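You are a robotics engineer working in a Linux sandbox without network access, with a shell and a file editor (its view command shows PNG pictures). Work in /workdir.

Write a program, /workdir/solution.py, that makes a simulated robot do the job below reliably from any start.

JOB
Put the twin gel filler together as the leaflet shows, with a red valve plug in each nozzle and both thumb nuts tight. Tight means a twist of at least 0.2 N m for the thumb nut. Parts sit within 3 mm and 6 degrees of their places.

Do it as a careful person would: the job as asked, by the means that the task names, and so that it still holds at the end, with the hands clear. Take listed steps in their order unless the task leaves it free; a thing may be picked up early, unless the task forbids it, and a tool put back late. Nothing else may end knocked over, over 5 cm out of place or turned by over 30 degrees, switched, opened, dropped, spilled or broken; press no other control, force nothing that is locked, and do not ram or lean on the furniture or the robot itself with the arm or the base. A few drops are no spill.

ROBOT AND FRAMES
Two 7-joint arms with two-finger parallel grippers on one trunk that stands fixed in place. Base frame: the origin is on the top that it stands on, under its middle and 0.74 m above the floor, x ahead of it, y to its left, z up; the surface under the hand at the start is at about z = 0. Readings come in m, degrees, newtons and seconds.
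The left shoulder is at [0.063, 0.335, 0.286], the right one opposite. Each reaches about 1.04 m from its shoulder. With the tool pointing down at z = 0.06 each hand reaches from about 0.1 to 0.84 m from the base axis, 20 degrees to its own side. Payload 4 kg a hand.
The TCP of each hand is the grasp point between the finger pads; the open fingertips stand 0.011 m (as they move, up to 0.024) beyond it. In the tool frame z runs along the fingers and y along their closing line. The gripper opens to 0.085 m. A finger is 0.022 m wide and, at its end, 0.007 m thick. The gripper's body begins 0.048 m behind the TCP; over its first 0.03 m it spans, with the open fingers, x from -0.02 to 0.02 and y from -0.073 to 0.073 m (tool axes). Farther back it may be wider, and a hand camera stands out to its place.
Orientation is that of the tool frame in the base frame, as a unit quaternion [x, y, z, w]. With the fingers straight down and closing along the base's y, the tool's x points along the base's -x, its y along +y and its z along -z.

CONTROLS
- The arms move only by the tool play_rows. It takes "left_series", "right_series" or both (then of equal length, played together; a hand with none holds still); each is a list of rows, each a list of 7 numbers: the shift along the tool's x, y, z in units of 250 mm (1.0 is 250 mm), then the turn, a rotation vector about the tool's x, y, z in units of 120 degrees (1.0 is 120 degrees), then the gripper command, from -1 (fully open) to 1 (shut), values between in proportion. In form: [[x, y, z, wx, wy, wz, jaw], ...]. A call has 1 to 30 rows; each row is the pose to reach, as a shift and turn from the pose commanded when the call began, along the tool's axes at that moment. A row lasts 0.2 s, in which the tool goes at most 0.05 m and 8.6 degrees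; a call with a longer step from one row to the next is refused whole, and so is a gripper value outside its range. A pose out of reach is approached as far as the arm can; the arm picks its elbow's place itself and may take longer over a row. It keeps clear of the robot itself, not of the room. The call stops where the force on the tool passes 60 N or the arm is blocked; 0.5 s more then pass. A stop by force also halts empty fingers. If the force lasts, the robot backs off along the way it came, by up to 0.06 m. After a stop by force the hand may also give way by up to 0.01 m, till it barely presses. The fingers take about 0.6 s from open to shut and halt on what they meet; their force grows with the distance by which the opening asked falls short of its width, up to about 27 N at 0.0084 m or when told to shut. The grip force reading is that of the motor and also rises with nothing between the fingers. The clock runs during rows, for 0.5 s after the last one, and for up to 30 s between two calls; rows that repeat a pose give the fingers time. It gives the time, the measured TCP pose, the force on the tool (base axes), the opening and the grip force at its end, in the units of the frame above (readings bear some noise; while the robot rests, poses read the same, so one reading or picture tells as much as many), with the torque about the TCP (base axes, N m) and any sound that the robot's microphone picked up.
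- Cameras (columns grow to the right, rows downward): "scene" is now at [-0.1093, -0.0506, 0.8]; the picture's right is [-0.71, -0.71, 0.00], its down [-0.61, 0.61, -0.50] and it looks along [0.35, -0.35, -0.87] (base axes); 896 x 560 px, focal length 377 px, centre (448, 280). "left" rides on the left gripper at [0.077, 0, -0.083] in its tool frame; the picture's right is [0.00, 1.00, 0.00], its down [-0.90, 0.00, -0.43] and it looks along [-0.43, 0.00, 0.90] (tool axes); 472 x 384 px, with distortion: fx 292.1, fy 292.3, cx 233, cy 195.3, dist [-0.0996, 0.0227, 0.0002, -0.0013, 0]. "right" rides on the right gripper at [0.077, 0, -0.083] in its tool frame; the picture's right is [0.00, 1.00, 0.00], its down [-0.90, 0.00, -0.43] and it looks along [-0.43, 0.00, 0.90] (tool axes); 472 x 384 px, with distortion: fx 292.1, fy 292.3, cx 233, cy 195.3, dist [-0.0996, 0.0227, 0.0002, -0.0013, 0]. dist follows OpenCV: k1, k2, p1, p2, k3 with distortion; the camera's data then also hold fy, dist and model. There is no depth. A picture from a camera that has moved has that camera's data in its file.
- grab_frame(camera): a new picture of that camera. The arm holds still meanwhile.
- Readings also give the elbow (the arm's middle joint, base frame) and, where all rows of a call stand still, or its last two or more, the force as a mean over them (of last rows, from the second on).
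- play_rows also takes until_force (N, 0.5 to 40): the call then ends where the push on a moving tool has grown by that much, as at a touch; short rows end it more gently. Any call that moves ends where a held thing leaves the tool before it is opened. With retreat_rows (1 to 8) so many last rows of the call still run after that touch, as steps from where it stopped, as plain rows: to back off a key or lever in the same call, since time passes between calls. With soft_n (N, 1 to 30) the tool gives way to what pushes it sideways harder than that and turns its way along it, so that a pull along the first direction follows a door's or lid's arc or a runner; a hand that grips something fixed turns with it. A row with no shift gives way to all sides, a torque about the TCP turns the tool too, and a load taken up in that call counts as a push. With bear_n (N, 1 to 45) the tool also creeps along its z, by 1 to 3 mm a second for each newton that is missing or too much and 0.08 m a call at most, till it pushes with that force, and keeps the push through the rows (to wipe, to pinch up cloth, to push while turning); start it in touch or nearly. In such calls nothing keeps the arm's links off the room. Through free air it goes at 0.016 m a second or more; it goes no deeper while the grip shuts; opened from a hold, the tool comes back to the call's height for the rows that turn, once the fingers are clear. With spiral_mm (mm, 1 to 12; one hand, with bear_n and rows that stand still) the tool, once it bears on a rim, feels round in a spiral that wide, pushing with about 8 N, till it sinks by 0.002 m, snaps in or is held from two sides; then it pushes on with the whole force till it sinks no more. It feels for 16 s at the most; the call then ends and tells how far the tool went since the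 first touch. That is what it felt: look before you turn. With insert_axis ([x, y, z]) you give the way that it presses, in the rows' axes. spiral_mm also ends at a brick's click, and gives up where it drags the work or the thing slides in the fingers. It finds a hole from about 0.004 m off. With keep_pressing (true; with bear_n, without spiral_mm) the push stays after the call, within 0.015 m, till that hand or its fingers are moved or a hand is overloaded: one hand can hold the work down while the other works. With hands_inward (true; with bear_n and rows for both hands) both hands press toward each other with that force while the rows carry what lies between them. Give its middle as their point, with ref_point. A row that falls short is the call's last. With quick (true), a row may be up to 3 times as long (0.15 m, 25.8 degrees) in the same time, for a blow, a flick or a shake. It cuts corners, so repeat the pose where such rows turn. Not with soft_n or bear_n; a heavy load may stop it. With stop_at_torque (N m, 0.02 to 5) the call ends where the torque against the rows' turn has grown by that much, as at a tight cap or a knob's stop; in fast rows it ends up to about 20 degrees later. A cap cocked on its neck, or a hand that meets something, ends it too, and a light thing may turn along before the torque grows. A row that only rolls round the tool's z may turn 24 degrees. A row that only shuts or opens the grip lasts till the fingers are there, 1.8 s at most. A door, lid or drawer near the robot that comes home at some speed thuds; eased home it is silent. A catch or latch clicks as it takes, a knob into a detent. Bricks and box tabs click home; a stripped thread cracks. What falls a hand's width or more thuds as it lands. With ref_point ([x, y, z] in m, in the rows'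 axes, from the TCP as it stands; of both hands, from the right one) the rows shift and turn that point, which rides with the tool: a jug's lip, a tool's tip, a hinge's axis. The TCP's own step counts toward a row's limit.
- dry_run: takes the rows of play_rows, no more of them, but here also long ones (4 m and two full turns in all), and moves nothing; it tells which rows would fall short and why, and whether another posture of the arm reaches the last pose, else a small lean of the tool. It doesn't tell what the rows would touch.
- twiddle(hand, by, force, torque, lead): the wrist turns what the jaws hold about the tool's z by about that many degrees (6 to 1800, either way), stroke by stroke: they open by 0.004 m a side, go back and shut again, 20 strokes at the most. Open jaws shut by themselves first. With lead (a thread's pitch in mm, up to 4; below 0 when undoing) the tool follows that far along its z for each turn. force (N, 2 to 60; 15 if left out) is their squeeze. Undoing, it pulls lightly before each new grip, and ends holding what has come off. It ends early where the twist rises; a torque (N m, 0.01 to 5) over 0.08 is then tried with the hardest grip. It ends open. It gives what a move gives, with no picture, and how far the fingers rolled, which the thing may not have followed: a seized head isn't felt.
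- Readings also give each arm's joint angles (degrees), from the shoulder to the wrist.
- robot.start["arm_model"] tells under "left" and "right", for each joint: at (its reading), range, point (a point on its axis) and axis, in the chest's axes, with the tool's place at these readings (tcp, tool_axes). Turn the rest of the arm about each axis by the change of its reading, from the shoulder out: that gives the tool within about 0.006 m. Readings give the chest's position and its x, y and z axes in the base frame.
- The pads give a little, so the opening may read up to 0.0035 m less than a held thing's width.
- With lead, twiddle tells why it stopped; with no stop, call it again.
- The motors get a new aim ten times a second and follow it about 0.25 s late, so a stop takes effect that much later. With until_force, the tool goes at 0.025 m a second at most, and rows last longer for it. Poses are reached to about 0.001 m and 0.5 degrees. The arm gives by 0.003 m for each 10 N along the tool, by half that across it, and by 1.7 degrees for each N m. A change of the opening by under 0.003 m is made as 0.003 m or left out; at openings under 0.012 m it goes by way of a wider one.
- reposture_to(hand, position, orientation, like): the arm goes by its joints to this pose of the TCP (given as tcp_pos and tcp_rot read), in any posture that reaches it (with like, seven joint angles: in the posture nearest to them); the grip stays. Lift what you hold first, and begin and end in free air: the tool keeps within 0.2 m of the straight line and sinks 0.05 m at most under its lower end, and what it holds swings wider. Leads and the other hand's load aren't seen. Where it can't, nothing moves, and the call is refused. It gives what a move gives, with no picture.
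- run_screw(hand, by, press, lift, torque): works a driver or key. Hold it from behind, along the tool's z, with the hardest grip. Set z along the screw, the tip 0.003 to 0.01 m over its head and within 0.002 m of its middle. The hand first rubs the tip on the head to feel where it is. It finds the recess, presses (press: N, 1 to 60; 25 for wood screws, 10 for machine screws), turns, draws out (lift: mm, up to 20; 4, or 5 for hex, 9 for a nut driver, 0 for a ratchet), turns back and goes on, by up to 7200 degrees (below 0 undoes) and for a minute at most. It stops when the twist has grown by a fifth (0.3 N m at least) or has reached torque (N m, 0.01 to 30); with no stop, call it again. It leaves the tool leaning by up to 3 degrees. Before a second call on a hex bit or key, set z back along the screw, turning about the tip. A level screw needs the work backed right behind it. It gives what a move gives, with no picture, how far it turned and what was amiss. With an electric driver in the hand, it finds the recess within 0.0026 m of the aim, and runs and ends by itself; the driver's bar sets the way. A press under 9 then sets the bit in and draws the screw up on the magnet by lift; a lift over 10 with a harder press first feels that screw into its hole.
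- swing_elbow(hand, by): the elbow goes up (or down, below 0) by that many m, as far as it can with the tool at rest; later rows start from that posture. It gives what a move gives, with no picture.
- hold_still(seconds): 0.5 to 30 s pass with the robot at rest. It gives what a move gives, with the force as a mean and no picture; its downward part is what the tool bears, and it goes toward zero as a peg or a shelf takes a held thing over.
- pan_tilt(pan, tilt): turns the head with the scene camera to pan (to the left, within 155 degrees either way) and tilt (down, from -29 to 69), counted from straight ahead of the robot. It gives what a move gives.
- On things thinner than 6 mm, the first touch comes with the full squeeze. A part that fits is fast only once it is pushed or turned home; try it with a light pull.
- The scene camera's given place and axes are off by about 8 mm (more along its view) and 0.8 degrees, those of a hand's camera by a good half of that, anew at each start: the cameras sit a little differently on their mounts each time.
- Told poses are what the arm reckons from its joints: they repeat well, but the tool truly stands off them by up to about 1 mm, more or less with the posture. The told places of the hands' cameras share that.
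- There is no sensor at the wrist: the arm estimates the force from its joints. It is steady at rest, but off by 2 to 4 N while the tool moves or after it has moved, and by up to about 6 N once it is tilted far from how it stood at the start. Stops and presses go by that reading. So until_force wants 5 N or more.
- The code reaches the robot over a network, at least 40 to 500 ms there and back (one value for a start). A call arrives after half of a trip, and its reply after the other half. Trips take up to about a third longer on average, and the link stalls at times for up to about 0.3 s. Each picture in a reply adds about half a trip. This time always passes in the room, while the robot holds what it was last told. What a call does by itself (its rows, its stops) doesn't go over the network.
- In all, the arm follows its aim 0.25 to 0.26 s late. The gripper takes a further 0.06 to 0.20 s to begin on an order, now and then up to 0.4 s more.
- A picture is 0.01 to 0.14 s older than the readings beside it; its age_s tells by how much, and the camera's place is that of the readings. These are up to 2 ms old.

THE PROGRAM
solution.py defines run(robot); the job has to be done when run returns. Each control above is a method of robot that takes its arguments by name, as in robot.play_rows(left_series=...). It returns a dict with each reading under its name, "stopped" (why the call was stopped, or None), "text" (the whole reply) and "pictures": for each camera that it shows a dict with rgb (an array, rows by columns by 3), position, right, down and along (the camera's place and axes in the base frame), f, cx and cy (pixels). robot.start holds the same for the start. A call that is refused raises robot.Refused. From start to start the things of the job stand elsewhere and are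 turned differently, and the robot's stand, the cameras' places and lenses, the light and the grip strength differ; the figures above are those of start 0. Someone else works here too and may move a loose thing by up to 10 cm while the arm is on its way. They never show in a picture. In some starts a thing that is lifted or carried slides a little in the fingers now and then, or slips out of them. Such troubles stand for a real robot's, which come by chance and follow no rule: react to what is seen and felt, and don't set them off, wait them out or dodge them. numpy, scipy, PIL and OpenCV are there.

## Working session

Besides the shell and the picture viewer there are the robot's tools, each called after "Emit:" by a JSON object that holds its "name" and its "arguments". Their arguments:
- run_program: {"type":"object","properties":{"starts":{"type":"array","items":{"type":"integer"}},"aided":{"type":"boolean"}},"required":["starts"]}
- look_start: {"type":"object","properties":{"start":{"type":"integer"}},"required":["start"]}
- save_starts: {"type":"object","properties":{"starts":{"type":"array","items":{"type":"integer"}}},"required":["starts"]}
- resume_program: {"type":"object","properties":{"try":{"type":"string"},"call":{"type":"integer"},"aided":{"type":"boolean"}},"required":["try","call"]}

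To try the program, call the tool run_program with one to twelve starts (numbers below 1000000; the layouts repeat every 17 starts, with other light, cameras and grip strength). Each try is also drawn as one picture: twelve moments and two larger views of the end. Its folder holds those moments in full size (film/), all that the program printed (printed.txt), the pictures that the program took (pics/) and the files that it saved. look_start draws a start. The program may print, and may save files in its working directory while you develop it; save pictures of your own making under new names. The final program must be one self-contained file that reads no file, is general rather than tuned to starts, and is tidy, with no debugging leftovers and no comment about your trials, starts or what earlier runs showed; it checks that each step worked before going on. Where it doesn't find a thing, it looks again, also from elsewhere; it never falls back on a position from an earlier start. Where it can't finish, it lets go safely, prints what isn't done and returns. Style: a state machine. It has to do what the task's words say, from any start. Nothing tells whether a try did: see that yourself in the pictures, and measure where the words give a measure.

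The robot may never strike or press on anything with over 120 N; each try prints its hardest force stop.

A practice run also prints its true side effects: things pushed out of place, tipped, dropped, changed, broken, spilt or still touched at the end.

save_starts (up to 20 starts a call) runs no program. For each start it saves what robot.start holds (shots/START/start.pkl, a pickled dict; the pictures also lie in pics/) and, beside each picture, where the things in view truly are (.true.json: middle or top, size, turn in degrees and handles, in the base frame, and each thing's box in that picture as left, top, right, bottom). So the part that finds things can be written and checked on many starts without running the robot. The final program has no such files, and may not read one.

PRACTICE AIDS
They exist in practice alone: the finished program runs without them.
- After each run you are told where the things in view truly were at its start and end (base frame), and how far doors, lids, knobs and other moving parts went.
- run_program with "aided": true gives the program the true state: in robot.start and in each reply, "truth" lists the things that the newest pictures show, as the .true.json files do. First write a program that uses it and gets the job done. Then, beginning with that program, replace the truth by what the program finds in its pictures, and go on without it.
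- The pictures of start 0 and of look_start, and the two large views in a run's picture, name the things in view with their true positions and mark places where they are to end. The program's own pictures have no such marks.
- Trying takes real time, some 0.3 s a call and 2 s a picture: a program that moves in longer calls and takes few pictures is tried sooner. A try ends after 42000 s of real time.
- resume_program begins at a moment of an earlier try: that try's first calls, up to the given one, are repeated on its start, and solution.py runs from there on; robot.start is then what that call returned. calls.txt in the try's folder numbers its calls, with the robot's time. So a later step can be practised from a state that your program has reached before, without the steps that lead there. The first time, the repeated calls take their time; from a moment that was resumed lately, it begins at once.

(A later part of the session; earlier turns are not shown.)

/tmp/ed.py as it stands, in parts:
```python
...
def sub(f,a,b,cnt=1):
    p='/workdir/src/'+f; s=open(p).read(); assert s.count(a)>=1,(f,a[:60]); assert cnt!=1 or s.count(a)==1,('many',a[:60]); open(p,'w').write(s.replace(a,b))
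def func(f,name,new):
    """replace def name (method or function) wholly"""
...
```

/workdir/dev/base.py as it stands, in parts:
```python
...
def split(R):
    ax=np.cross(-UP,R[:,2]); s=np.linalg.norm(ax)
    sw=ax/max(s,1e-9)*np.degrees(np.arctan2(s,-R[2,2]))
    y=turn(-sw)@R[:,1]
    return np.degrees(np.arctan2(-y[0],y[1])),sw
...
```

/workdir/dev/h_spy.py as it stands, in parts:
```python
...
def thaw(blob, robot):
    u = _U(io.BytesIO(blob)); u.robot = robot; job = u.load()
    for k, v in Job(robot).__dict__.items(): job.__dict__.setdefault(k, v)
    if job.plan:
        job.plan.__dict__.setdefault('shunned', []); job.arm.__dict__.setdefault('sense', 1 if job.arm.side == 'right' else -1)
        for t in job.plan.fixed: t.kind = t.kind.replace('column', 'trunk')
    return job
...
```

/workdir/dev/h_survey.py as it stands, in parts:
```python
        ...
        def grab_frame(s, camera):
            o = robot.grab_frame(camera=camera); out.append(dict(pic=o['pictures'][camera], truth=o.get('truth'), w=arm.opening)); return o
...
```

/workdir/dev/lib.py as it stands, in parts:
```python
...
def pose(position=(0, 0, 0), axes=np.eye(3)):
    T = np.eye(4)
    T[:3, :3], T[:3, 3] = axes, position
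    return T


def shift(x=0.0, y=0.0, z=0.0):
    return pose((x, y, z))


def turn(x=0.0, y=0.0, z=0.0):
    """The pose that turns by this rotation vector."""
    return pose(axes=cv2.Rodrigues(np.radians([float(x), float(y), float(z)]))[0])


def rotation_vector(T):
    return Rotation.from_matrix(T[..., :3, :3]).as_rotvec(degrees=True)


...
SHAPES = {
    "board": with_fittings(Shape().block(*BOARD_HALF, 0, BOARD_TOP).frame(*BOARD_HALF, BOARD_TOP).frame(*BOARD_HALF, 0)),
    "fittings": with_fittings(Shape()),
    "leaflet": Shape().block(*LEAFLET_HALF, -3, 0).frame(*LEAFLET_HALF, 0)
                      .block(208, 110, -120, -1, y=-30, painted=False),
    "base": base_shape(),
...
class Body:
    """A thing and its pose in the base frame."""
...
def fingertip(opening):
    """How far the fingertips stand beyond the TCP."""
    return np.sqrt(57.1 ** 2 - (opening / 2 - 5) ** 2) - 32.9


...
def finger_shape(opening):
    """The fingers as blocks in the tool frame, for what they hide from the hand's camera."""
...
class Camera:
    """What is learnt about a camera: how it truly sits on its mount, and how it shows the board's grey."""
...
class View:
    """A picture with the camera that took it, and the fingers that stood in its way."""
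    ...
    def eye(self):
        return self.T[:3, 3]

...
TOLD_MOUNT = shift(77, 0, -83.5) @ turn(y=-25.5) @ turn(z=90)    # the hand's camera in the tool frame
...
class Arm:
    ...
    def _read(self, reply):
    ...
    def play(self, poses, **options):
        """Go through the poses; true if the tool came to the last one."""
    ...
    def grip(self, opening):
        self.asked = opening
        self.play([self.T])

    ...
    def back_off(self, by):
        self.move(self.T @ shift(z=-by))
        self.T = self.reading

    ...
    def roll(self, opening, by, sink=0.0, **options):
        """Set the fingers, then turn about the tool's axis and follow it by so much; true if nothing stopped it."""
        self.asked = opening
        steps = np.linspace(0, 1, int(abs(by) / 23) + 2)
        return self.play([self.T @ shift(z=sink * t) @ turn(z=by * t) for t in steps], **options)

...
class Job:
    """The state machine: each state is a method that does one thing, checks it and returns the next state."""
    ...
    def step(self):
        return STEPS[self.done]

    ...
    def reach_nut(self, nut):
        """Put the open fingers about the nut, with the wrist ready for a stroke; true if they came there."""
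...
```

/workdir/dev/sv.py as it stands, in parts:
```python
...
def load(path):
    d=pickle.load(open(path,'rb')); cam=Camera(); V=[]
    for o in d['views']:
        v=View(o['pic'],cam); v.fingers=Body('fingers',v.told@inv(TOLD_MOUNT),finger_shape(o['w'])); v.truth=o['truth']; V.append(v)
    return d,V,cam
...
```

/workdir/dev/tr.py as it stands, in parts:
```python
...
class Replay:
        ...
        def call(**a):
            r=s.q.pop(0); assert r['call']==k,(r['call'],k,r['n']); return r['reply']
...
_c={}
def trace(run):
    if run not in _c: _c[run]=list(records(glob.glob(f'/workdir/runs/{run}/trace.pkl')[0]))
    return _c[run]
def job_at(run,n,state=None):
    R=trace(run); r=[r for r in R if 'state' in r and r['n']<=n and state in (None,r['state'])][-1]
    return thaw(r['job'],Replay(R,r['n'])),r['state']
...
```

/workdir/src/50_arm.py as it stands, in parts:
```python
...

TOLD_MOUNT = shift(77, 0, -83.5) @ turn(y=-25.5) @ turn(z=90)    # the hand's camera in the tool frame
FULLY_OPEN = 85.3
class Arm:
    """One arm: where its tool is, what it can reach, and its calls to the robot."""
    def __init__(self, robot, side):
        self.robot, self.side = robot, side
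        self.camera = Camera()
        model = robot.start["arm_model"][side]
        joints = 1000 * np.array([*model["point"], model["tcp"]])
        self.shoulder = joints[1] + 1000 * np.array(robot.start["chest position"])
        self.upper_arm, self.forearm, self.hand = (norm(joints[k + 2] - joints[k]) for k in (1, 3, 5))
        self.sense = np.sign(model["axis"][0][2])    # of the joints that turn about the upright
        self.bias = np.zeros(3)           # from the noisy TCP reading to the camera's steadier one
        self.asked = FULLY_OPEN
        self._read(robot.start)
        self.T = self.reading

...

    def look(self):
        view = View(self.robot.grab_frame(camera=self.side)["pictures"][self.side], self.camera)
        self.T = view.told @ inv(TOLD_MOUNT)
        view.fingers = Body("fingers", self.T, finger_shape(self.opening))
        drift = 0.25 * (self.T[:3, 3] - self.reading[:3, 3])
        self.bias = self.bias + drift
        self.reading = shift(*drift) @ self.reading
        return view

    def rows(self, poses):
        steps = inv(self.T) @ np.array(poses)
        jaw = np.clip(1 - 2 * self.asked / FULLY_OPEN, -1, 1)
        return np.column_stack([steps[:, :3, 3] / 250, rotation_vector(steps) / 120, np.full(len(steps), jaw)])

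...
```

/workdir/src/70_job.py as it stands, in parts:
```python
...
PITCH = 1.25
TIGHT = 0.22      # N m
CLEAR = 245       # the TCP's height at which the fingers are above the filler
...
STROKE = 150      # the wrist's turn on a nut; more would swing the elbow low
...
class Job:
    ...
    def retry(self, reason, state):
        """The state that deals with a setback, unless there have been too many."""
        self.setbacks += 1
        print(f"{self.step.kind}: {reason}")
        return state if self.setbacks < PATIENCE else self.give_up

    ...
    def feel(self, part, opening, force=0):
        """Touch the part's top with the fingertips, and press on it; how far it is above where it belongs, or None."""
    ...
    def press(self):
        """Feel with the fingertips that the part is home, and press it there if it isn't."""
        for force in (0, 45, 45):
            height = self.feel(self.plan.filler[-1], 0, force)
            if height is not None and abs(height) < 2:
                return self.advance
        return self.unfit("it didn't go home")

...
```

```bash
cd /workdir/dev && cat h_x.py | head -40; cat ../build.py; cat ed.py; cat t.py
```

```text
def _drag(self):
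    arm, plan = self.arm, self.plan
    part = [p for p in plan.loose if p.kind == 'bar'][0]
    top = apply(part.T, part.shape.hull)[:, 2].max()
    for force in (8, 15):
        tools = np.array([shift(*part.middle[:2], top) @ downward(yaw, lean) @ shift(z=-fingertip(0)) for yaw in range(0, 360, 15) for lean in (0, 15, -15, 30, -30)])
        score = plan.rate(np.stack([shift(z=up) @ tools for up in (1, 15, 35)], 1), 0, 0, [part]); tool = tools[score.argmax()]; print(score.max(), yaw_and_lean(tool))
        arm.grip(0)
        print(plan.travel(shift(z=25) @ tool), arm.lower(31, TOUCH))
        way = -25 * self.base.T[:3, 1]
        print(arm.move(shift(*way) @ arm.T, 40, bear_n=force), arm.reply['stopped'], arm.force)
        arm.back_off(60)
        t = [t for t in self.robot.grab_frame(camera=arm.side)['truth'] if t['name'] == 'push bar'][0]
        c = 1000 * np.array(t['centre'])
        print(force, apply(inv(self.base.T), part.middle), apply(inv(self.base.T), c), t['tilt'], t['yaw'])
        part.T = shift(*(c - part.middle)[:2]) @ part.T
Job.choose = _drag
import sys,glob
out=''.join(open(f).read() for f in sorted(glob.glob('/workdir/src/*.py')))
open('/workdir/dev/lib.py','w').write(out)
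for h in sys.argv[1:]: out+='\n\n'+open(f'/workdir/dev/{h}.py').read()
open('/workdir/solution.py','w').write(out)
import re
def sub(f,a,b,cnt=1):
    p='/workdir/src/'+f; s=open(p).read(); assert s.count(a)>=1,(f,a[:60]); assert cnt!=1 or s.count(a)==1,('many',a[:60]); open(p,'w').write(s.replace(a,b))
def func(f,name,new):
    """replace def name (method or function) wholly"""
    p='/workdir/src/'+f; L=open(p).read().split('\n'); i=[k for k,l in enumerate(L) if re.match(r'\s*def '+name+r'\(',l)]; assert len(i)==1,(name,i); i=i[0]
    ind=len(L[i])-len(L[i].lstrip()); k=i+1
    while k<len(L) and (not L[k].strip() or len(L[k])-len(L[k].lstrip())>ind): k+=1
    while not L[k-1].strip(): k-=1
    if not new:
        while k<len(L) and not L[k].strip() and not L[i-1].strip() and i>0: i-=1
    L[i:k]=new.strip('\n').split('\n') if new else []; open(p,'w').write('\n'.join(L))
import sys,pickle,glob,json; sys.path.insert(0,'/workdir/dev')
from lib import *
class R_: pass
def fake(i):
    r=R_(); r.start=pickle.load(open(f'/workdir/shots/{i}/start.pkl','rb')); return r
def save(path,ims,cols=None):
    cols=cols or len(ims); h=max(i.shape[0] for i in ims); w=max(i.shape[1] for i in ims)
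    W=np.zeros((h*((len(ims)+cols-1)//cols),w*cols,3),np.uint8)
    for k,i in enumerate(ims):
        if i.ndim==2: i=np.dstack([i]*3)
        W[(k//cols)*h:(k//cols)*h+i.shape[0],(k%cols)*w:(k%cols)*w+i.shape[1]]=np.clip(i,0,255)
    cv2.imwrite(path,W[...,::-1])
def draw(v,bodies,scale=1,others=(),box=None,col=(0,255,0)):
    im=cv2.resize(v.image.astype(np.uint8),None,fx=scale,fy=scale,interpolation=cv2.INTER_CUBIC); pts=[]
    for b in bodies:
        uv=visible_edges(v,b,[*bodies,*others])[1]; pts.append(uv)
        for p in uv: cv2.circle(im,tuple(np.round((p+0.5)*scale-0.5).astype(int)),0 if scale<3 else 1,col,-1)
    if box:
        c=v.project(bodies[0].middle)*scale
        x0=int(np.clip(c[0]-box/2,0,max(0,im.shape[1]-box))); y0=int(np.clip(c[1]-box/2,0,max(0,im.shape[0]-box))); im=im[y0:y0+box,x0:x0+box]
    return im
```

```bash
cd /workdir/dev && cat > h_x.py <<'E'
def _nuts(self):
    arm = self.arm
    def yaw(nut):
        T = [t for t in arm.reply['truth'] if t['name'] == 'thumb nut']
        return min(T, key=lambda t: norm(1000 * np.array(t['centre']) - nut.middle))['yaw']
    def tz(n=4):
        v = []
        for _ in range(n):
            arm._read(self.robot.hold_still(seconds=0.5)); v.append(arm.torque[2])
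        return np.mean(v)
    a, b = self.plan.filler[-1], self.plan.filler[-2]
    self.reach_nut(a); arm.roll(0, 150); arm.roll(36, -150)
    print('free', round(tz(8), 3), yaw(a))
    arm.grip(0)
    out = []
    for k in range(26):
        arm.roll(0, 10 if k < 6 else 4); out.append(f"{yaw(a):.0f}:{tz():.2f}/{arm.opening:.1f}")
    print(*out)
    arm.roll(36, -140); print('free', round(tz(8), 3), yaw(a))
    arm.roll(0, 150); print('roll', yaw(a)); arm.roll(36, -150)
    arm.grip(0); arm.play([arm.T @ turn(z=25 * k) for k in range(1, 7)], quick=True); print('quick', yaw(a)); arm.roll(36, -150)
    arm.grip(0); arm.play([arm.T @ turn(z=70 * k) for k in range(1, 3)] + [arm.T @ turn(z=140)], quick=True); print('quick3', yaw(a), arm.reply['stopped']); arm.roll(36, -100)
    for tq in (0.15, 0.2, 0.3):
        arm.call('twiddle', by=60, force=60, torque=tq); print('tw', tq, yaw(a), arm.reply['fingers rolled'], arm.reply['strokes'], arm.reply['stopped'])
        arm.roll(36, arm.twist - 40)
    arm.back_off(35)
    self.reach_nut(b)
    print('free', round(tz(8), 3), yaw(b))
    arm.grip(0)
    out = []
    for k in range(26):
        arm.roll(0, 10 if k < 9 else 4); out.append(f"{yaw(b):.0f}:{tz():.2f}/{arm.opening:.1f}")
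    print(*out)
    arm.roll(36, -150); print('free', round(tz(8), 3), yaw(b))
    arm.roll(0, 150); print('roll', yaw(b)); arm.roll(36, -150)
    arm.back_off(35)
    self.reach_nut(a); arm.grip(0)
    out = []
    for k in range(12):
        arm.roll(0, -6); out.append(f"{yaw(a):.0f}:{tz():.2f}")
    print('undo', *out)
    arm.grip(36); arm.back_off(35)
Job.tighten = _nuts
E
echo '[["029_start12",573]]' > resume.json; cd .. && python3 build.py h_spy h_x; grep -n "^573\|^574" runs/029_start12/calls.txt | cut -c1-150
```

```text
573:573 1180.5 s play_rows
574:574 1182.0 s play_rows
```

Emit:
{"name": "resume_program", "arguments": {"try": "029_start12", "call": 573, "aided": true}}

```text
start 12: the program ran to its end; ended at 1423 s after 162 calls; force stops 0; side effects: none; picture: runs/030_start12/film.png
truly, at the start (base frame, m): drip pan middle [0.673, -0.655, 0.016], turned -17.0 degrees; nozzle plate middle [0.679, -0.516, 0.022], turned 135.0 degrees; nozzle middle [0.381, -0.202, 0.029], turned 133.0 degrees; valve plug middle [0.496, -0.073, 0.018], turned 46.0 degrees; barrel middle [0.337, -0.385, 0.028], turned -170.0 degrees; piston middle [0.405, -0.46, 0.047], turned -30.0 degrees; nozzle middle [0.233, -0.061, 0.021], turned 118.0 degrees; valve plug middle [0.184, -0.158, 0.018], turned 31.0 degrees; barrel middle [0.467, -0.129, 0.036], turned -80.0 degrees; piston middle [0.255, 0.042, 0.011], turned 76.0 degrees; clamp plate middle [0.738, -0.457, 0.022], turned 135.0 degrees; push bar middle [0.68, -0.29, 0.015], turned -48.0 degrees; thumb nut middle [0.239, -0.298, 0.006], turned 40.0 degrees; thumb nut middle [0.354, -0.056, 0.014], turned -142.0 degrees; leaflet middle [0.292, -0.605, 0.133], turned 126.0 degrees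; filler base middle [0.499, -0.35, 0.092], turned 135.0 degrees
truly, at the end (base frame, m): drip pan middle [0.498, -0.35, 0.028], turned -44.0 degrees; nozzle plate middle [0.497, -0.351, 0.084], turned 136.0 degrees; nozzle middle [0.519, -0.372, 0.083], turned 110.0 degrees; valve plug middle [0.52, -0.373, 0.101], turned 94.0 degrees; barrel middle [0.473, -0.329, 0.124], turned -177.0 degrees; piston middle [0.52, -0.373, 0.151], turned -27.0 degrees; nozzle middle [0.473, -0.329, 0.082], turned 129.0 degrees; barrel middle [0.519, -0.372, 0.124], turned -115.0 degrees; piston middle [0.473, -0.329, 0.15], turned 178.0 degrees; clamp plate middle [0.496, -0.35, 0.156], turned 136.0 degrees; push bar middle [0.68, -0.29, 0.015], turned -48.0 degrees; thumb nut middle [0.44, -0.295, 0.166], turned -1.0 degrees; thumb nut middle [0.555, -0.406, 0.166], turned -18.0 degrees; filler base middle [0.497, -0.35, 0.092], turned 136.0 degrees; filler board middle [0.531, -0.318, 0.018], turned 135.0 degrees; leaflet middle [0.292, -0.605, 0.133], turned 126.0 degrees
free -0.049 64.0
54:-0.05/25.1 44:-0.01/25.1 34:0.00/25.1 24:-0.10/25.1 14:-0.10/25.1 4:-0.07/25.1 4:-0.02/25.1 2:-0.06/25.5 1:0.03/25.5 1:-0.04/25.8 0:-0.07/25.8 0:-0.11/25.8 0:-0.07/25.5 0:-0.05/25.1 0:0.05/25.1 0:0.15/25.5 -1:-0.00/25.5 -1:0.02/25.8 -1:-0.05/25.8 -1:-0.06/25.8 -1:-0.06/25.5 -1:-0.12/25.1 -1:0.00/25.1 -2:0.06/25.5 -2:0.11/25.5 -2:-0.04/25.8
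free 0.006 -2.0
roll -2.0
quick -2.0
nut: a call was refused (row 1 steps farther than a row can; nothing moved)
Not done: nut, bar
```

```bash
cd /workdir/dev && python3 - <<'E'
from tr import *
R=trace('030_start12')
line=''
for r in R:
    if r.get('n',0)>=574 and 'reply' in r:
        o=r['reply']; s='right'
        if r['call']=='play_rows':
            print(line); q=Rotation.from_quat(o['right_tcp_rot']).as_matrix()
            line=f"{r['n']} {o['time']} rot{r['args']['right_series'][-1][5]*120:.0f} q7 {o['right_joint angles'][6]} w{o[s+'_gripper_width']*1000:.1f} g{o[s+'_grasp_force']} F{o[s+'_contact_force']} T{o[s+'_torque']}"
        else: line+=f" {o[s+'_torque'][2]}"
print(line)
E
```

```text
574 1182.5 rot0 q7 -43.1 w33.8 g0.0 F[-1.9, -0.5, -0.3] T[-0.05, -0.32, -0.19]
575 1187.1 rot-140 q7 83.2 w33.8 g0.1 F[-1.3, 0.6, 1.1] T[-0.07, -0.17, -0.1]
576 1188.3 rot-0 q7 83.6 w33.8 g0.1 F[-0.3, -0.3, 0.6] T[0.02, -0.11, 0.06]
577 1190.0 rot0 q7 84.5 w33.8 g0.2 F[-1.7, -0.5, -0.1] T[0.03, -0.33, 0.11]
578 1193.4 rot150 q7 -21.8 w25.1 g24.9 F[-3.2, -2.4, 0.7] T[-0.06, -0.33, -0.08]
579 1196.6 rot-150 q7 65.5 w35.7 g0.0 F[-1.0, -0.6, 0.7] T[-0.02, -0.25, -0.11] -0.05 -0.04 -0.04 -0.05 -0.05 -0.05 -0.06 -0.05
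588 1209.2 rot0 q7 65.3 w25.1 g24.4 F[-0.3, 0.3, 0.9] T[-0.14, -0.24, -0.05]
589 1210.5 rot10 q7 56.5 w25.1 g24.7 F[-0.6, 0.9, -0.3] T[-0.14, -0.23, -0.05] -0.06 -0.04 -0.04 -0.05
594 1217.5 rot10 q7 47.6 w25.1 g24.7 F[-0.2, -0.7, -0.6] T[0.04, -0.15, 0.0] 0.0 0.0 -0.01 -0.01
599 1224.4 rot10 q7 38.6 w25.1 g24.9 F[-1.4, -1.0, 0.3] T[0.08, -0.2, 0.03] 0.0 0.01 0.0 -0.01
604 1231.5 rot10 q7 29.7 w25.1 g25.1 F[-1.1, -0.2, 0.7] T[-0.11, -0.15, -0.09] -0.1 -0.1 -0.09 -0.1
609 1238.5 rot10 q7 20.1 w25.1 g24.8 F[-1.5, 0.7, 1.4] T[-0.11, -0.26, -0.09] -0.1 -0.12 -0.09 -0.11
614 1245.5 rot10 q7 11.2 w25.1 g24.6 F[-2.2, -0.2, 0.6] T[-0.19, -0.42, 0.0] -0.08 -0.07 -0.03 -0.08
619 1252.5 rot4 q7 8.0 w25.1 g24.7 F[-2.2, -0.7, 0.1] T[-0.06, -0.34, 0.09] -0.01 -0.04 -0.04 -0.01
624 1259.5 rot4 q7 4.4 w25.5 g24.9 F[-1.7, 0.6, -0.1] T[-0.24, -0.32, 0.13] 0.03 -0.07 -0.12 -0.06
629 1266.4 rot4 q7 0.4 w25.5 g24.8 F[0.5, -0.7, -0.5] T[-0.2, -0.36, 0.22] 0.1 0.02 0.0 0.0
634 1273.5 rot4 q7 -3.3 w25.8 g24.5 F[-1.2, 0.0, -0.2] T[-0.15, -0.15, 0.09] -0.09 0.0 0.08 -0.15
639 1280.5 rot4 q7 -6.9 w25.8 g24.7 F[0.1, -1.3, -0.8] T[-0.09, -0.09, 0.06] 0.0 -0.03 -0.15 -0.12
644 1287.5 rot4 q7 -10.6 w25.8 g24.5 F[0.0, -0.4, -0.9] T[0.02, 0.0, 0.03] -0.08 -0.17 -0.1 -0.08
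649 1294.3 rot4 q7 -14.1 w25.5 g24.8 F[-0.8, -0.7, -1.0] T[0.06, -0.23, 0.04] -0.12 -0.04 -0.03 -0.07
654 1301.3 rot4 q7 -17.8 w25.1 g24.3 F[-0.4, -1.5, -0.9] T[0.15, -0.11, 0.02] 0.0 -0.07 -0.11 -0.03
659 1308.3 rot4 q7 -21.1 w25.1 g24.5 F[-0.4, -2.6, 0.0] T[0.16, -0.16, 0.17] 0.09 0.05 0.02 0.03
664 1315.4 rot4 q7 -24.6 w25.5 g24.7 F[0.0, -1.9, 0.0] T[0.19, -0.15, 0.23] 0.2 0.18 0.13 0.08
669 1322.2 rot4 q7 -28.3 w25.5 g24.9 F[-0.6, -1.5, 0.5] T[0.05, -0.16, 0.13] 0.05 0.0 -0.01 -0.05
674 1329.2 rot4 q7 -32.0 w25.8 g25.1 F[-0.4, -0.1, 0.5] T[-0.14, -0.1, 0.14] 0.06 0.02 0.0 -0.01
679 1336.2 rot4 q7 -36.0 w25.8 g24.9 F[-0.2, -0.2, 0.4] T[-0.01, -0.06, 0.04] -0.02 0.0 -0.08 -0.1
684 1343.2 rot4 q7 -39.7 w25.8 g24.7 F[0.1, -1.0, -0.2] T[0.12, -0.15, 0.06] -0.07 -0.06 -0.07 -0.05
689 1350.2 rot4 q7 -43.6 w25.5 g24.8 F[-0.3, 0.5, -0.5] T[0.07, -0.12, 0.02] -0.06 -0.02 -0.1 -0.05
694 1357.2 rot4 q7 -47.3 w25.1 g24.2 F[0.5, -0.4, -0.7] T[0.05, 0.05, -0.03] -0.14 -0.16 -0.06 -0.12
699 1364.3 rot4 q7 -50.6 w25.1 g24.6 F[0.7, 0.4, -1.6] T[-0.17, -0.03, 0.08] 0.01 0.02 -0.01 -0.01
704 1371.3 rot4 q7 -54.2 w25.5 g24.6 F[-0.6, -0.2, -1.0] T[-0.06, -0.13, 0.18] 0.13 0.03 0.04 0.04
709 1378.3 rot4 q7 -58.0 w25.5 g25.0 F[-0.6, -0.7, -0.7] T[-0.03, -0.26, 0.22] 0.1 0.08 0.14 0.1
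714 1385.4 rot4 q7 -61.7 w25.8 g24.2 F[-0.9, -1.4, -1.1] T[0.2, -0.19, 0.1] 0.0 -0.02 -0.04 -0.08
719 1394.1 rot-140 q7 19.5 w36.1 g0.1 F[-0.2, 0.4, 0.1] T[-0.11, -0.08, 0.02] 0.01 0.01 0.0 0.01 0.0 0.01 0.0 0.01
728 1408.9 rot150 q7 -65.4 w25.5 g24.8 F[-3.4, 0.1, -0.3] T[0.0, -0.28, -0.01]
729 1412.0 rot-150 q7 19.8 w35.7 g0.0 F[0.0, -0.5, -1.0] T[0.06, -0.02, -0.05]
730 1413.4 rot-0 q7 19.6 w25.5 g24.7 F[-1.2, -0.7, -0.8] T[0.11, -0.09, -0.07]
731 1416.3 rot150 q7 -65.6 w25.5 g24.7 F[-2.4, 2.2, -0.5] T[-0.06, -0.39, -0.07]
732 1419.6 rot-150 q7 19.4 w35.7 g0.1 F[-0.1, 0.1, -0.5] T[-0.08, -0.05, -0.02]
733 1420.9 rot-0 q7 19.3 w25.5 g24.3 F[-0.1, 0.2, -0.1] T[-0.09, -0.13, -0.02]
735 1422.7 rot0 q7 24.2 w0.0 g20.2 F[-0.2, 0.1, -0.5] T[0.01, -0.11, -0.11]
```

```bash
cd /workdir/dev && python3 - <<'E'
from ed import *
func('70_job.py','tighten','''
    def wring(self, nut):
        """Turn the nut as hard as the fingers can; the most twist that was felt.

        The twist rises and falls as the pads slip over the nut's facets, so the last stroke is read in many steps.
        """
        arm = self.arm
        reached = self.reach_nut(nut)
        idle, felt = [arm.torque[2]], []
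        for steps, back in ((1, STROKE), (8, 0)) if reached else ():
            for _ in range(steps):
                arm.roll(0, STROKE / steps, stop_at_torque=0.7)
                felt.append(arm.torque[2])
            arm.roll(36, max(arm.twist - STROKE / 2, -back))
            idle.append(arm.torque[2])
        arm.back_off(35)
        return max(felt, default=idle[0]) - np.mean(idle)

    def tighten(self):
        """Tighten the nuts by turns, till each has borne the twist after the other's first turn."""
        first, second = self.plan.filler[-2:]
        self.wring(second)
        slack = [first, second]
        for _ in range(4):
            slack = [nut for nut in slack if self.wring(nut) < TIGHT]
        return self.retry("the nuts don't get tight", self.give_up) if slack else self.advance
''')
sub('70_job.py','TIGHT = 0.22 ','TIGHT = 0.21 ')
E
python3 tr.py 029_start42; python3 tr.py 029_start42 325 375 nozzle
```

```text
 pan: 0 find_bench, 3 survey, 23 choose, 23 search, 30 choose, 30 pick, 38 carry, 40 line_up, 43 insert, 45 release, 48 advance, 
 nozzle plate: 49 choose, 49 pick, 57 carry, 59 search, 66 choose, 66 pick, 74 carry, 76 line_up, 79 insert, 83 release, 86 advance, 
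 nozzle: 87 choose, 87 pick, 95 carry, 97 line_up, 100 insert, 102 release, 105 advance, 
 nozzle: 106 choose, 106 pick, 114 carry, 116 line_up, 119 insert, 121 release, 124 advance, 
 plug: 125 choose, 125 search, 132 choose, 132 pick, 140 carry, 142 line_up, 145 insert, 147 push, 150 release, 153 press, 160 advance, 
 plug: 161 choose, 161 pick, 169 carry, 172 line_up, 175 insert, 176 release, 179 search, 187 choose, 187 pick, 195 search, 203 choose, 203 pick, 211 carry, 213 line_up, 216 insert, 218 release, 221 search, 229 choose, 229 pick, 237 carry, 239 line_up, 242 insert, 244 release, 248 choose, 248 pick, 256 search, 264 choose, 264 pick, 272 carry, 274 line_up, 277 insert, 279 release, 282 search, 290 choose, 290 pick, 299 carry, 301 line_up, 304 insert, 307 carry, 309 line_up, 312 carry, 313 set_aside, 318 search, 326 choose, 326 pick, 334 carry, 336 line_up, 339 insert, 341 push, 344 release, 347 press, 372 choose, 372 shove, 372 search, 379 choose, 379 search, 386 choose, 386 pick, 395 search, 402 choose, 402 search, 410 choose, 410 pick, 418 give_up, 419 end, 
  325 534.3 play  [ 276.2 -121.2  153.1] w40.0 F[ 1.1  0.8 -0.5]  
  326 look [ 278.1 -119.4  150.3] nozzle[30.3 -1.3 75. ]t0 e plug[-34.   -1.7  93. ]t0 nozzle[-33.3  -1.   75. ]t0 e plug[ 295.  -103.9   10. ]t0
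== 326 choose plug 
== 326 pick plug lean 0 at [359.  -68.8  17.6] tilt 0 final True
  327 536.7 play  [ 276.3 -121.1  152.8] w32.0 F[ 1.1  1.  -0.4]  
  328 538.4 play  [ 293.  -103.6  110. ] w32.0 F[-0.4  0.4  0.7]  
  329 look [ 293.8 -101.4  107.5] nozzle[30.3 -1.3 75. ]t0 e plug[-34.   -1.7  93. ]t0 nozzle[-33.3  -1.   75. ]t0 e plug[ 295.  -103.9   10. ]t0
  330 539.5 play  [ 294.2 -105.1   57.9] w32.0 F[1.3 0.6 1. ]  
  331 540.8 play {'until_force': 9} [ 294.7 -104.9   39.9] w32.0 F[1.4 1.7 1.6]  
  332 542.0 play  [ 294.7 -104.9   40.2] w15.1 F[1.6 1.5 1.9]  
  333 look [ 295.7 -102.7   37.7] nozzle[30.3 -1.3 75. ]t0 e plug[-34.   -1.7  93. ]t0 nozzle[-33.3  -1.   75. ]t0 e plug[ 295.  -103.9   10. ]t2
  334 543.8 play  [ 294.7 -105.    80.7] w15.1 F[-0.1  0.4 -0.4]  
== 334 carry plug load off [ 0.4  0.3 -0.1] [ 0.  -0.2  0. ]
  335 548.0 play  [ 31.7  -1.5 160. ] w15.1 F[1.1 0.6 1.1]  
  336 look [ 33.1   0.5 157.2] nozzle[30.3 -1.3 75. ]t0 e plug[-34.   -1.7  93. ]t0 nozzle[-33.3  -1.   75. ]t0 e plug[ 32.5  -0.6 130. ]t3
== 336 line_up plug load off [ 0.4  0.3 -0.1] [ 0.  -0.2  0. ]
  337 549.6 play  [ 29.4  -2.8 142.9] w15.1 F[1.8 1.2 1.6]  
  338 look [ 30.9  -1.1 140.1] nozzle[30.5 -1.2 75. ]t0 e plug[-33.9  -1.8  93. ]t0 nozzle[-33.2  -1.1  75. ]t0 e plug[ 30.5  -1.2 113. ]t3
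  339 551.3 play  [ 29.1  -3.3 139.4] w15.1 F[1.8 1.1 0.5]  
== 339 insert plug load off [ 0.4  0.3 -0.1] [ 0.  -0.2  0. ]
  340 552.6 play {'until_force': 7} [ 29.4  -3.4 132.9] w15.1 F[1.2 1.9 1.7] stopped in row 1 (right hand): the force on t 
  341 553.4 play  [ 29.3  -3.5 132.9] w15.1 F[1.9 2.6 5.8]  
== 341 push plug load off [ 0.4  0.3 -0.1] [ 0.  -0.2  0. ]
  342 560.8 play {'bear_n': 45, 'spiral_mm': 4} [ 29.7  -1.7 119.3] w15.1 F[0.4 0.4 2.6] stopped in row 10 (right hand): it sank and b 
  343 561.6 play  [ 30.   -2.1 119.3] w15.1 F[-2.4  1.   1.2]  
  344 look [ 31.6  -0.2 116.5] nozzle[31.3 -0.4 74. ]t0 e plug[-33.8  -1.8  93. ]t0 nozzle[-32.3  -1.8  75. ]t0 e plug[31.3 -0.4 93. ]t0
== 344 release plug load off [ 0.4  0.3 -0.1] [ 0.  -0.2  0. ]
  345 562.9 play  [ 31.2  -2.6 118.9] w23.9 F[0.3 1.1 0.7]  
  346 563.9 play  [ 31.3  -2.1 163.7] w23.9 F[ 0.3  1.  -0.3]  
  347 look [ 32.9  -0.2 161.1] nozzle[31.4 -0.1 75. ]t0 e plug[-32.9  -2.5  93. ]t0 nozzle[-32.2  -1.8  75. ]t0 e plug[31.4 -0.1 93. ]t0
== 347 press plug 
  348 565.3 play  [ 31.6  -2.3 163.9] w0.0 F[0.7 0.9 0.4]  
  349 566.1 play  [ 30.2  -2.3 146.8] w0.0 F[0.3 0.1 1. ]  
  350 566.9 play  [ 30.4  -1.8 137.5] w0.0 F[0.6 1.6 0.8]  
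  351 568.4 play {'until_force': 7} [ 30.8  -1.9 127. ] w0.0 F[0.3 0.8 1.2] stopped in row 1 (right hand): the force on t 
  352 569.1 play  [ 30.8  -1.9 127. ] w0.0 F[0.7 1.4 4.3]  
  353 look [ 32.1   0.3 124.2] nozzle[31.4 -0.1 75. ]t0 e plug[-32.9  -2.5  93. ]t0 nozzle[-32.2  -1.8  75. ]t0 e plug[31.4 -0.1 93. ]t0
  354 570.1 play  [ 30.8  -1.4 150. ] w0.0 F[ 0.5  0.6 -0.6]  
  355 570.9 play  [ 30.9  -1.4 149.6] w0.0 F[ 0.4  0.7 -0.7]  
  356 571.8 play  [ 30.4  -2.4 146.8] w0.0 F[0.4 0.6 0.1]  
  357 572.5 play  [ 30.6  -1.3 137.1] w0.0 F[1.  0.3 1.7]  
  358 573.9 play {'until_force': 7} [ 30.2  -1.7 127.1] w0.0 F[0.2 0.5 2.8] stopped in row 1 (right hand): the force on t 
  359 574.7 play  [ 30.   -1.8 127.1] w0.0 F[0.5 0.8 5.7]  
  360 577.3 play {'bear_n': 45} [ 29.9  -2.1 126.4] w0.0 F[ 6.7  8.3 44.8]  
  361 look [ 31.4  -0.1 123.8] nozzle[31.4 -0.1 74. ]t0 e plug[-32.9  -2.5  93. ]t0 nozzle[-32.2  -1.8  75. ]t0 e plug[30.7 -0.9 93. ]t0
  362 578.2 play  [ 30.6  -1.7 129.5] w0.0 F[0.4 0.1 0.7]  
  363 579.1 play  [ 30.7  -1.9 147.4] w0.0 F[ 0.6  1.  -0.2]  
  364 579.9 play  [ 30.7  -2.1 147.3] w0.0 F[ 0.4  1.  -0.4]  
  365 580.7 play  [ 31.   -2.  146.1] w0.0 F[ 0.8  1.1 -0.6]  
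  366 581.5 play  [ 29.7  -1.6 137.1] w0.0 F[ 0.8  1.6 -0.1]  
  367 582.9 play {'until_force': 7} [ 30.2  -1.6 126.9] w0.0 F[0.9 1.9 2.4] stopped in row 1 (right hand): the force on t 
  368 583.7 play  [ 30.2  -1.7 126.8] w0.0 F[1.4 2.3 5.9]  
  369 586.3 play {'bear_n': 45} [ 29.9  -1.9 126.3] w0.0 F[ 8.9  9.9 45.3]  
  370 look [ 31.4  -0.  123.7] nozzle[31.4 -0.1 74. ]t0 e plug[-32.9  -2.5  93. ]t0 nozzle[-32.2  -1.8  75. ]t0 e plug[30.7 -0.9 93. ]t0
  371 587.3 play  [ 29.8  -2.1 130.7] w0.0 F[0.7 0.7 0.2]  
  372 588.5 play  [ 30.3  -1.6 240.5] w0.0 F[1.1 0.2 0. ]  
== 372 choose plug 
== 372 shove plug 
== 372 search plug 
  373 593.5 play  [ 30.1  -1.6 239.7] w40.0 F[ 1.   0.1 -0.1]  
  374 597.1 play  [ 20.2  22.5 152. ] w40.0 F[1.1 1.3 0.9]  
  375 look [ 21.9  22.6 148.7] nozzle[31.4 -0.1 75. ]t0 e plug[-32.9  -2.5  93. ]t0 nozzle[-32.2  -1.8  75. ]t0 e plug[30.7 -0.9 93. ]t0
```

```bash
cd /workdir/dev && cat > p12.py <<'E'
from tr import *
import tr,os
for p in sorted(glob.glob('/workdir/runs/02[0-9]_*/trace.pkl')+glob.glob('/workdir/runs/03[1-9]_*/trace.pkl')):
    run=p.split('/')[3]
    if len(sys.argv)>1 and not run.startswith(tuple(sys.argv[1:])): continue
    try: R=trace(run)
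    except Exception as e: continue
    S=[r for r in R if r.get('state') in('press','gauge')]
    if not S: tr._c.clear(); continue
    out=[];b=[]
    for s in S:
        j=thaw(s['job'],Replay(R,0)); side=j.arm.side; k=j.step.kind
        nxt=[r for r in R if r.get('call')=='grab_frame' and r['n']>s['n']][:1]
        if not nxt: continue
        n=nxt[0]['n']; o=[r for r in R if r.get('n')==n-1 and 'reply' in r][0]['reply']
        T=View(nxt[0]['reply']['pictures'][side],Camera()).told@inv(TOLD_MOUNT)
        exp=8+j.step.z+SHAPES[k].height+fingertip(14 if k=='clamp plate' else 0)
        out.append(f"{k[:3]} {T[2,3]-exp:.1f}"); b.append(T[:3,3]-1000*np.array(o[side+'_tcp_pos']))
    print(run,'cam-raw',np.mean(b,0),*out,sep=' | ')
    tr._c.clear()
E
python3 p12.py
```

```text
020_start0 | cam-raw | [-0.4 -0.8 -0.2] | plu 0.1 | plu 3.6 | pis -0.9 | pis -0.8 | cla -0.5
020_start1 | cam-raw | [-0.7 -0.8  0.1] | plu 5.3 | plu 6.6 | pis -0.4 | pis -0.3 | cla 0.0
020_start14 | cam-raw | [-1.1  0.5  0.1] | plu 2.4 | plu 0.2 | pis -1.0 | pis -1.0 | cla -0.3
020_start16 | cam-raw | [ 0.9 -0.5  0.1] | plu 5.9 | plu 2.3 | pis -0.3 | pis -0.5 | cla 0.1 | bar -0.5
020_start3 | cam-raw | [-0.6 -0.2 -0. ] | plu 0.3 | plu 4.0 | pis -0.9 | pis -1.0 | cla -0.1 | bar -0.7
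020_start4 | cam-raw | [ 0.3 -1.1  0.1] | plu 4.4 | plu 0.5 | pis -0.5 | pis -0.5 | cla 0.0 | bar -0.6
020_start6 | cam-raw | [-0.9  0.5  0. ] | plu 0.8 | plu 0.7 | pis -0.2 | pis -0.3 | cla 0.4 | bar -0.3
022_start14 | cam-raw | [-1.2  0.6  0.1] | bar -0.9
023_start14 | cam-raw | [-1.   0.6  0.1] | bar -0.7
024_start10 | cam-raw | [-0.4 -1.1 -0.6] | plu 0.1 | plu -0.1 | pis -1.0 | pis -0.9 | cla -0.5 | bar -0.6
024_start12 | cam-raw | [-0.7 -0.7 -0.1] | plu 6.2 | plu 0.6 | pis -0.4
024_start13 | cam-raw | [-1.   0.6  0. ] | plu 0.2 | plu 4.9 | pis -0.9 | pis -0.6 | cla -0.2
024_start15 | cam-raw | [ 1.2  0.1 -0.1] | plu 0.3 | plu 0.4
024_start5 | cam-raw | [ 0.3 -0.8 -0.1] | plu 0.5 | plu 1.9 | pis -0.8 | pis -0.6 | cla -0.3 | bar -0.7
024_start7 | cam-raw | [-0.9 -0.2 -0.1] | plu 0.4 | plu 6.6 | pis -0.5 | pis -0.7 | cla 0.0 | bar -0.6
024_start8 | cam-raw | [-0.9 -0.6  0.1] | plu 1.3 | plu 5.3 | pis 0.1 | pis -0.2 | cla 0.4 | bar -0.2
024_start9 | cam-raw | [ 0.2 -1.3  0.2] | plu 4.2 | plu 2.0 | pis -0.5 | pis -0.1 | cla 0.4 | bar -0.2
028_start13 | cam-raw | [-0.6  0.5  0.1] | bar -0.6
029_start12 | cam-raw | [-0.5 -0.9  0.2] | plu 0.8 | plu 0.7 | pis 0.4 | pis -0.4 | cla 0.2
029_start15 | cam-raw | [ 1.2  0.3 -0. ] | plu 0.4 | plu 0.5 | pis -0.6 | pis -0.7 | cla 0.0 | bar -0.5
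029_start34 | cam-raw | [ 0.3 -1.2  0.2] | plu 1.1 | plu 4.7 | pis -0.2 | pis -0.3 | cla 0.3 | bar -0.2
029_start35 | cam-raw | [ 1.   0.6 -0.1] | plu 0.4 | plu 5.0 | pis -0.9 | pis -0.7 | cla -0.4 | bar -0.8
029_start42 | cam-raw | [-1.8 -1.2 -2.6] | plu -1.6 | plu -2.1
029_start45 | cam-raw | [1.2 0.8 0.1] | plu 2.7 | plu 0.7 | pis -0.4 | pis -0.4 | cla -0.1 | bar -0.4
029_start48 | cam-raw | [-0.9 -0.5  0. ] | plu 0.5 | plu 0.4 | pis -0.5 | pis -0.7 | cla -0.3 | bar -0.5
```

```bash
cd /workdir/dev && cat > p13.py <<'E'
from tr import *
import tr
np.set_printoptions(precision=2,suppress=True)
for run in sys.argv[1:]:
    R=trace(run); j=job_at(run,30)[0]; side=j.arm.side
    A=[];b=[];rv=[];last=None
    for r in R:
        if 'reply' not in r: continue
        if r['call']=='grab_frame' and last is not None and side in r['reply']['pictures']:
            T=View(r['reply']['pictures'][side],Camera()).told@inv(TOLD_MOUNT)
            A.append(np.hstack([np.eye(3),T[:3,:3]])); b.append(T[:3,3]-1000*np.array(last[side+'_tcp_pos']))
            rv.append(rotation_vector(inv(T)@pose(axes=Rotation.from_quat(last[side+'_tcp_rot']).as_matrix())))
        elif r['call']!='grab_frame': last=r['reply']
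    A=np.vstack(A);b=np.concatenate(b); x=np.linalg.lstsq(A,b,rcond=None)[0]
    p=R[0]['start']['pictures'][side]; st=R[0]['start']
    T0=pose(1000*np.array(st[side+'_tcp_pos']),Rotation.from_quat(st[side+'_tcp_rot']).as_matrix())
    print(run,'base',x[:3],'tool',x[3:],'res',(A@x-b).std().round(2),'rot',np.mean(rv,0),'start mount',(inv(T0)@View(p,Camera()).told)[:3,3],'fit mount',j.arm.camera.mount[:3,3])
    tr._c.clear()
E
python3 p13.py 029_start42 029_start12 029_start15 029_start45 029_start48 024_start10 024_start8; python3 - <<'E'
from t import *
import glob
for p in sorted(glob.glob('/workdir/shots/*/start.pkl'),key=lambda p:int(p.split('/')[3])):
    st=pickle.load(open(p,'rb')); o=[]
    for side in('left','right'):
        T0=pose(1000*np.array(st[side+'_tcp_pos']),Rotation.from_quat(st[side+'_tcp_rot']).as_matrix())
        o.append(np.round((inv(T0)@View(st['pictures'][side],Camera()).told)[:3,3],1))
    print(p.split('/')[3],*o)
E
```

```text
029_start42 base [-1.02 -0.35  0.48] tool [-1.37  0.08  3.08] res 0.23 rot [ 0.02 -0.04  0.05] start mount [ 76.9   -0.25 -80.8 ] fit mount [  0.13  -3.17 -13.96]
029_start12 base [-0.62 -0.81  0.49] tool [-0.18  0.11  0.48] res 0.28 rot [ 0.   -0.02  0.05] start mount [ 77.63  -0.71 -83.85] fit mount [-1.91  1.68 -0.02]
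029_start15 base [1.21 0.3  0.53] tool [-0.12  0.05  0.47] res 0.19 rot [-0.05 -0.03  0.02] start mount [ 75.8    0.12 -83.7 ] fit mount [ 0.69 -5.71  8.15]
029_start45 base [1.11 0.66 0.59] tool [-0.14 -0.05  0.5 ] res 0.22 rot [-0.01 -0.02 -0.06] start mount [ 75.8   0.6 -83.6] fit mount [ 1.32  4.51 10.88]
029_start48 base [-0.84 -0.47  0.54] tool [-0.13  0.09  0.55] res 0.21 rot [-0.02 -0.07  0.07] start mount [ 77.77  -0.61 -83.54] fit mount [-3.48  1.02 -4.41]
024_start10 base [-0.39 -1.04 -0.1 ] tool [-0.06  0.06  0.51] res 0.23 rot [ 0.05 -0.04  0.04] start mount [ 77.4  -1.1 -83. ] fit mount [-3.51 -2.91 -1.63]
024_start8 base [-0.94 -0.71  0.64] tool [-0.13 -0.04  0.63] res 0.28 rot [-0.01 -0.01 -0.01] start mount [ 77.93  -0.56 -83.46] fit mount [-2.09 -3.86  4.69]
0 [ 77.1   0.5 -83.2] [ 77.1  -0.7 -83.3]
1 [ 76.6   1.3 -83.1] [ 77.6  -0.8 -83.3]
2 [ 77.3  -1.3 -82.9] [ 75.8   0.2 -83.6]
3 [ 76.9   1.3 -82.7] [ 77.6  -0.4 -83.4]
4 [ 78.    0.6 -83. ] [ 76.5  -0.8 -83.5]
5 [ 78.    0.3 -82.8] [ 76.4  -0.9 -83.3]
6 [ 75.9   0.2 -82.8] [ 77.9   0.5 -83.8]
7 [ 76.3   0.6 -82.8] [ 78.1  -0.3 -83.5]
8 [ 76.9   1.4 -83. ] [ 77.9  -0.6 -83.5]
9 [ 76.6   0.4 -79.5] [ 76.6  -1.  -83.8]
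10 [ 77.4  -1.1 -83. ] [ 75.9   0.4 -83.4]
11 [ 78.4   0.3 -83. ] [ 76.3  -1.1 -83.3]
12 [ 77.    1.4 -83. ] [ 77.6  -0.7 -83.9]
13 [ 75.8   0.4 -83.1] [ 77.8   0.6 -83.4]
14 [ 75.8   0.6 -83. ] [ 78.    0.7 -83.5]
15 [ 77.6  -1.1 -82.8] [ 75.8   0.1 -83.7]
16 [ 78.2  -0.5 -83. ] [ 75.8  -0.4 -83.4]
```

```bash
cd /workdir/dev && python3 - <<'E'
from ed import *
sub('50_arm.py','''TOLD_MOUNT = shift(77, 0, -83.5) @ turn(y=-25.5) @ turn(z=90)    # the hand's camera in the tool frame''','''CAMERA_MOUNT = shift(77, 0, -83.5) @ turn(y=-25.5) @ turn(z=90)    # about where the camera is in the tool frame''')
sub('50_arm.py','''        self.bias = np.zeros(3)           # from the noisy TCP reading to the camera's steadier one
''','''        self.bias = np.zeros(3)           # from the noisy TCP reading to the camera's steadier one
        self.evidence = [(0.1 * np.eye(5), np.zeros(5))]    # equations for the bias and for the camera's told place
''')
func('50_arm.py','look','''
    def look(self):
        """A view from the hand's camera. Its told pose gives the tool's more steadily than the readings do."""
        view = View(self.robot.grab_frame(camera=self.side)["pictures"][self.side], self.camera)
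        told, raw = view.told @ inv(CAMERA_MOUNT), self.reading[:3, 3] - self.bias
        self.evidence.append((np.hstack([np.eye(3, 2), told[:3, :3]]), told[:3, 3] - raw))
        x, y, *offset = np.linalg.lstsq(*map(np.concatenate, zip(*self.evidence)), rcond=None)[0]
        self.bias = np.array([x, y, 0])
        self.reading = pose(raw + self.bias, self.reading[:3, :3])
        self.T = told @ inv(shift(*offset))
        view.fingers = Body("fingers", self.T, finger_shape(self.opening))
        return view
''')
sub('60_planner.py','TOLD_MOUNT','CAMERA_MOUNT',0)
sub('70_job.py','''        for force in (0, 45, 45):
            height = self.feel(self.plan.filler[-1], 0, force)
            if height is not None and abs(height) < 2:''','''        for force, most in ((0, 1.5), (45, 2), (45, 3)):
            height = self.feel(self.plan.filler[-1], 0, force)
            if height is not None and -4 < height < most:''')
E
sed -i 's/^from lib import \*/from lib import *\nTOLD_MOUNT=CAMERA_MOUNT/' t.py
sed -i "s/job.plan.__dict__.setdefault('shunned', \[\]);/job.plan.__dict__.setdefault('shunned', []); job.arm.__dict__.setdefault('evidence', [(0.1*np.eye(5), np.zeros(5)), (np.eye(5), np.array([*job.arm.bias[:2], 0, 0, 0]))]);/" h_spy.py
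cd .. && python3 build.py h_spy && cd dev && python3 - <<'E'
from tr import *
np.set_printoptions(precision=2,suppress=True)
for run in ['029_start42','029_start15']:
    R=trace(run); rb=Replay(R,0); arm=Arm(rb,'right'); k=0
    for r in R:
        if 'reply' not in r: continue
        if r['call']=='grab_frame':
            rb.q=[r]; v=arm.look(); k+=1
            if k in(1,2,3,4,6,8,12,20,40,80): print(k,arm.bias,(inv(arm.T)@v.told)[:3,3],(arm.T-arm.reading)[:3,3])
        elif 'right_tcp_pos' in r['reply']: arm._read(r['reply'])
E
python3 tr.py 029_start42 244 266
```

```text
1 [ 0.04 -0.54  0.  ] [ 76.6   -0.35 -81.29] [ 0.   -0.01 -0.02]
2 [-0.69 -0.22  0.  ] [ 75.87  -0.04 -81.22] [-0.    0.03 -0.07]
3 [-0.8  -0.22  0.  ] [ 75.79  -0.09 -81.15] [-0.08 -0.08 -0.11]
4 [-0.98 -0.62  0.  ] [ 75.73   0.34 -80.97] [ 0.04 -0.26 -0.46]
6 [-1.09 -0.54  0.  ] [ 75.59   0.26 -80.86] [-0.13  0.21 -0.49]
8 [-1.03 -0.38  0.  ] [ 75.51   0.1  -80.87] [ 0.12  0.39 -0.01]
12 [-0.99 -0.36  0.  ] [ 75.61   0.11 -80.88] [-0.05 -0.2  -0.18]
20 [-1.   -0.36  0.  ] [ 75.6    0.14 -80.88] [ 0.11 -0.11  0.18]
40 [-1.01 -0.36  0.  ] [ 75.65   0.11 -80.89] [-0.2  -0.01  0.04]
80 [-1.01 -0.42  0.  ] [ 75.62   0.05 -80.88] [-0.36  0.27 -0.27]
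1 [0.62 0.07 0.  ] [ 76.61   0.49 -83.62] [0.01 0.   0.  ]
2 [1.19 0.49 0.  ] [ 76.69  -0.23 -83.68] [ 0.01 -0.02  0.07]
3 [1.24 0.64 0.  ] [ 76.81  -0.32 -83.7 ] [-0.1   0.17  0.  ]
4 [1.19 0.37 0.  ] [ 76.83  -0.05 -83.61] [ 0.06 -0.16 -0.24]
6 [1.18 0.28 0.  ] [ 76.97   0.06 -83.58] [ 0.02 -0.23  0.12]
8 [1.18 0.3  0.  ] [ 76.95   0.05 -83.61] [-0.01  0.09  0.09]
12 [1.15 0.31 0.  ] [ 76.92   0.06 -83.52] [ 0.21 -0.24  0.04]
20 [1.14 0.35 0.  ] [ 76.91   0.04 -83.56] [0.02 0.13 0.05]
40 [1.17 0.32 0.  ] [ 76.88   0.06 -83.52] [-0.03  0.16 -0.15]
80 [1.21 0.31 0.  ] [ 76.86   0.06 -83.54] [ 0.2  -0.19  0.01]
  244 412.1 play  [218.3 -97.   28.4] w15.1 F[5.5 2.9 7.2]  
== 244 release plug load off [-0.7 -0.  -0.6] [-0.  -0.1  0. ]
  245 413.6 play  [218.3 -97.1  28.2] w23.9 F[3.5 1.6 1.9]  
  246 414.6 play  [ 244.9 -122.6   52.9] w23.9 F[3.3 1.3 2.4]  
  247 look [ 242.9 -119.5   52.7] e plug[-34.   -1.7  93. ]t0 e plug[202.4 -81.4  12. ]t0
  248 415.9 play  [ 243.8 -122.7  141.7] w23.9 F[3.9 1.3 0.9]  
== 248 choose plug 
== 248 pick plug lean 0 at [ 408.9 -150.6   19.6] tilt 0 final True
  249 417.5 play  [ 243.7 -122.7  141.2] w32.0 F[3.9 1.5 0.9]  
  250 423.1 play  [202.6 -81.6 110.2] w32.0 F[ 1.4 -0.1 -0.3]  
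  251 look [204.3 -80.9 107.8] e plug[-34.   -1.7  93. ]t0 e plug[202.4 -81.4  12. ]t0
  252 424.3 play  [201.8 -81.4  60. ] w32.0 F[0.9 0.5 0.8]  
  253 425.6 play {'until_force': 9} [202.4 -81.6  42.3] w32.0 F[0.9 0.6 0.8]  
  254 426.8 play  [201.2 -82.9  45.7] w0.0 F[0.5 0.5 6.9]  
  255 428.4 play  [201.3 -82.8  45.7] w32.0 F[0.9 0.4 0.6]  
  256 429.5 play  [201.7 -81.5 112.4] w32.0 F[ 1.3  1.4 -0.7]  
== 256 search plug 
  257 430.5 play  [201.5 -81.5 112.8] w40.0 F[ 1.1  1.3 -0.7]  
  258 431.5 play  [201.7 -81.8 154.2] w40.0 F[ 0.3  0.3 -1.8]  
  259 433.1 play  [184.6 -65.  151.6] w40.0 F[ 0.9 -0.1  0.6]  
  260 look [186.1 -65.  148.8] e plug[-34.   -1.7  93. ]t0 e plug[202.4 -81.4  12. ]t0
  261 436.1 play  [181.6 -99.1 152.7] w40.0 F[1.6 1.1 1.1]  
  262 look [183.1 -97.3 149.9] e plug[-34.   -1.7  93. ]t0 e plug[202.4 -81.4  12. ]t0
  263 439.1 play  [ 217.7 -103.3  152.4] w40.0 F[ 0.8  0.5 -0.4]  
  264 look [ 217.4 -101.5  149.8] e plug[-34.   -1.7  93. ]t0 e plug[202.4 -81.4  12. ]t0
== 264 choose plug 
== 264 pick plug lean 130 at [ 409.1 -148.9   31.6] tilt 180 final False
  265 454.0 play  [ 217.8 -103.5  152.6] w32.0 F[ 0.8  0.5 -0.5]  
  266 456.9 play  [ 275.  -100.    76.5] w32.0 F[3.6 0.6 1.7]  
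```

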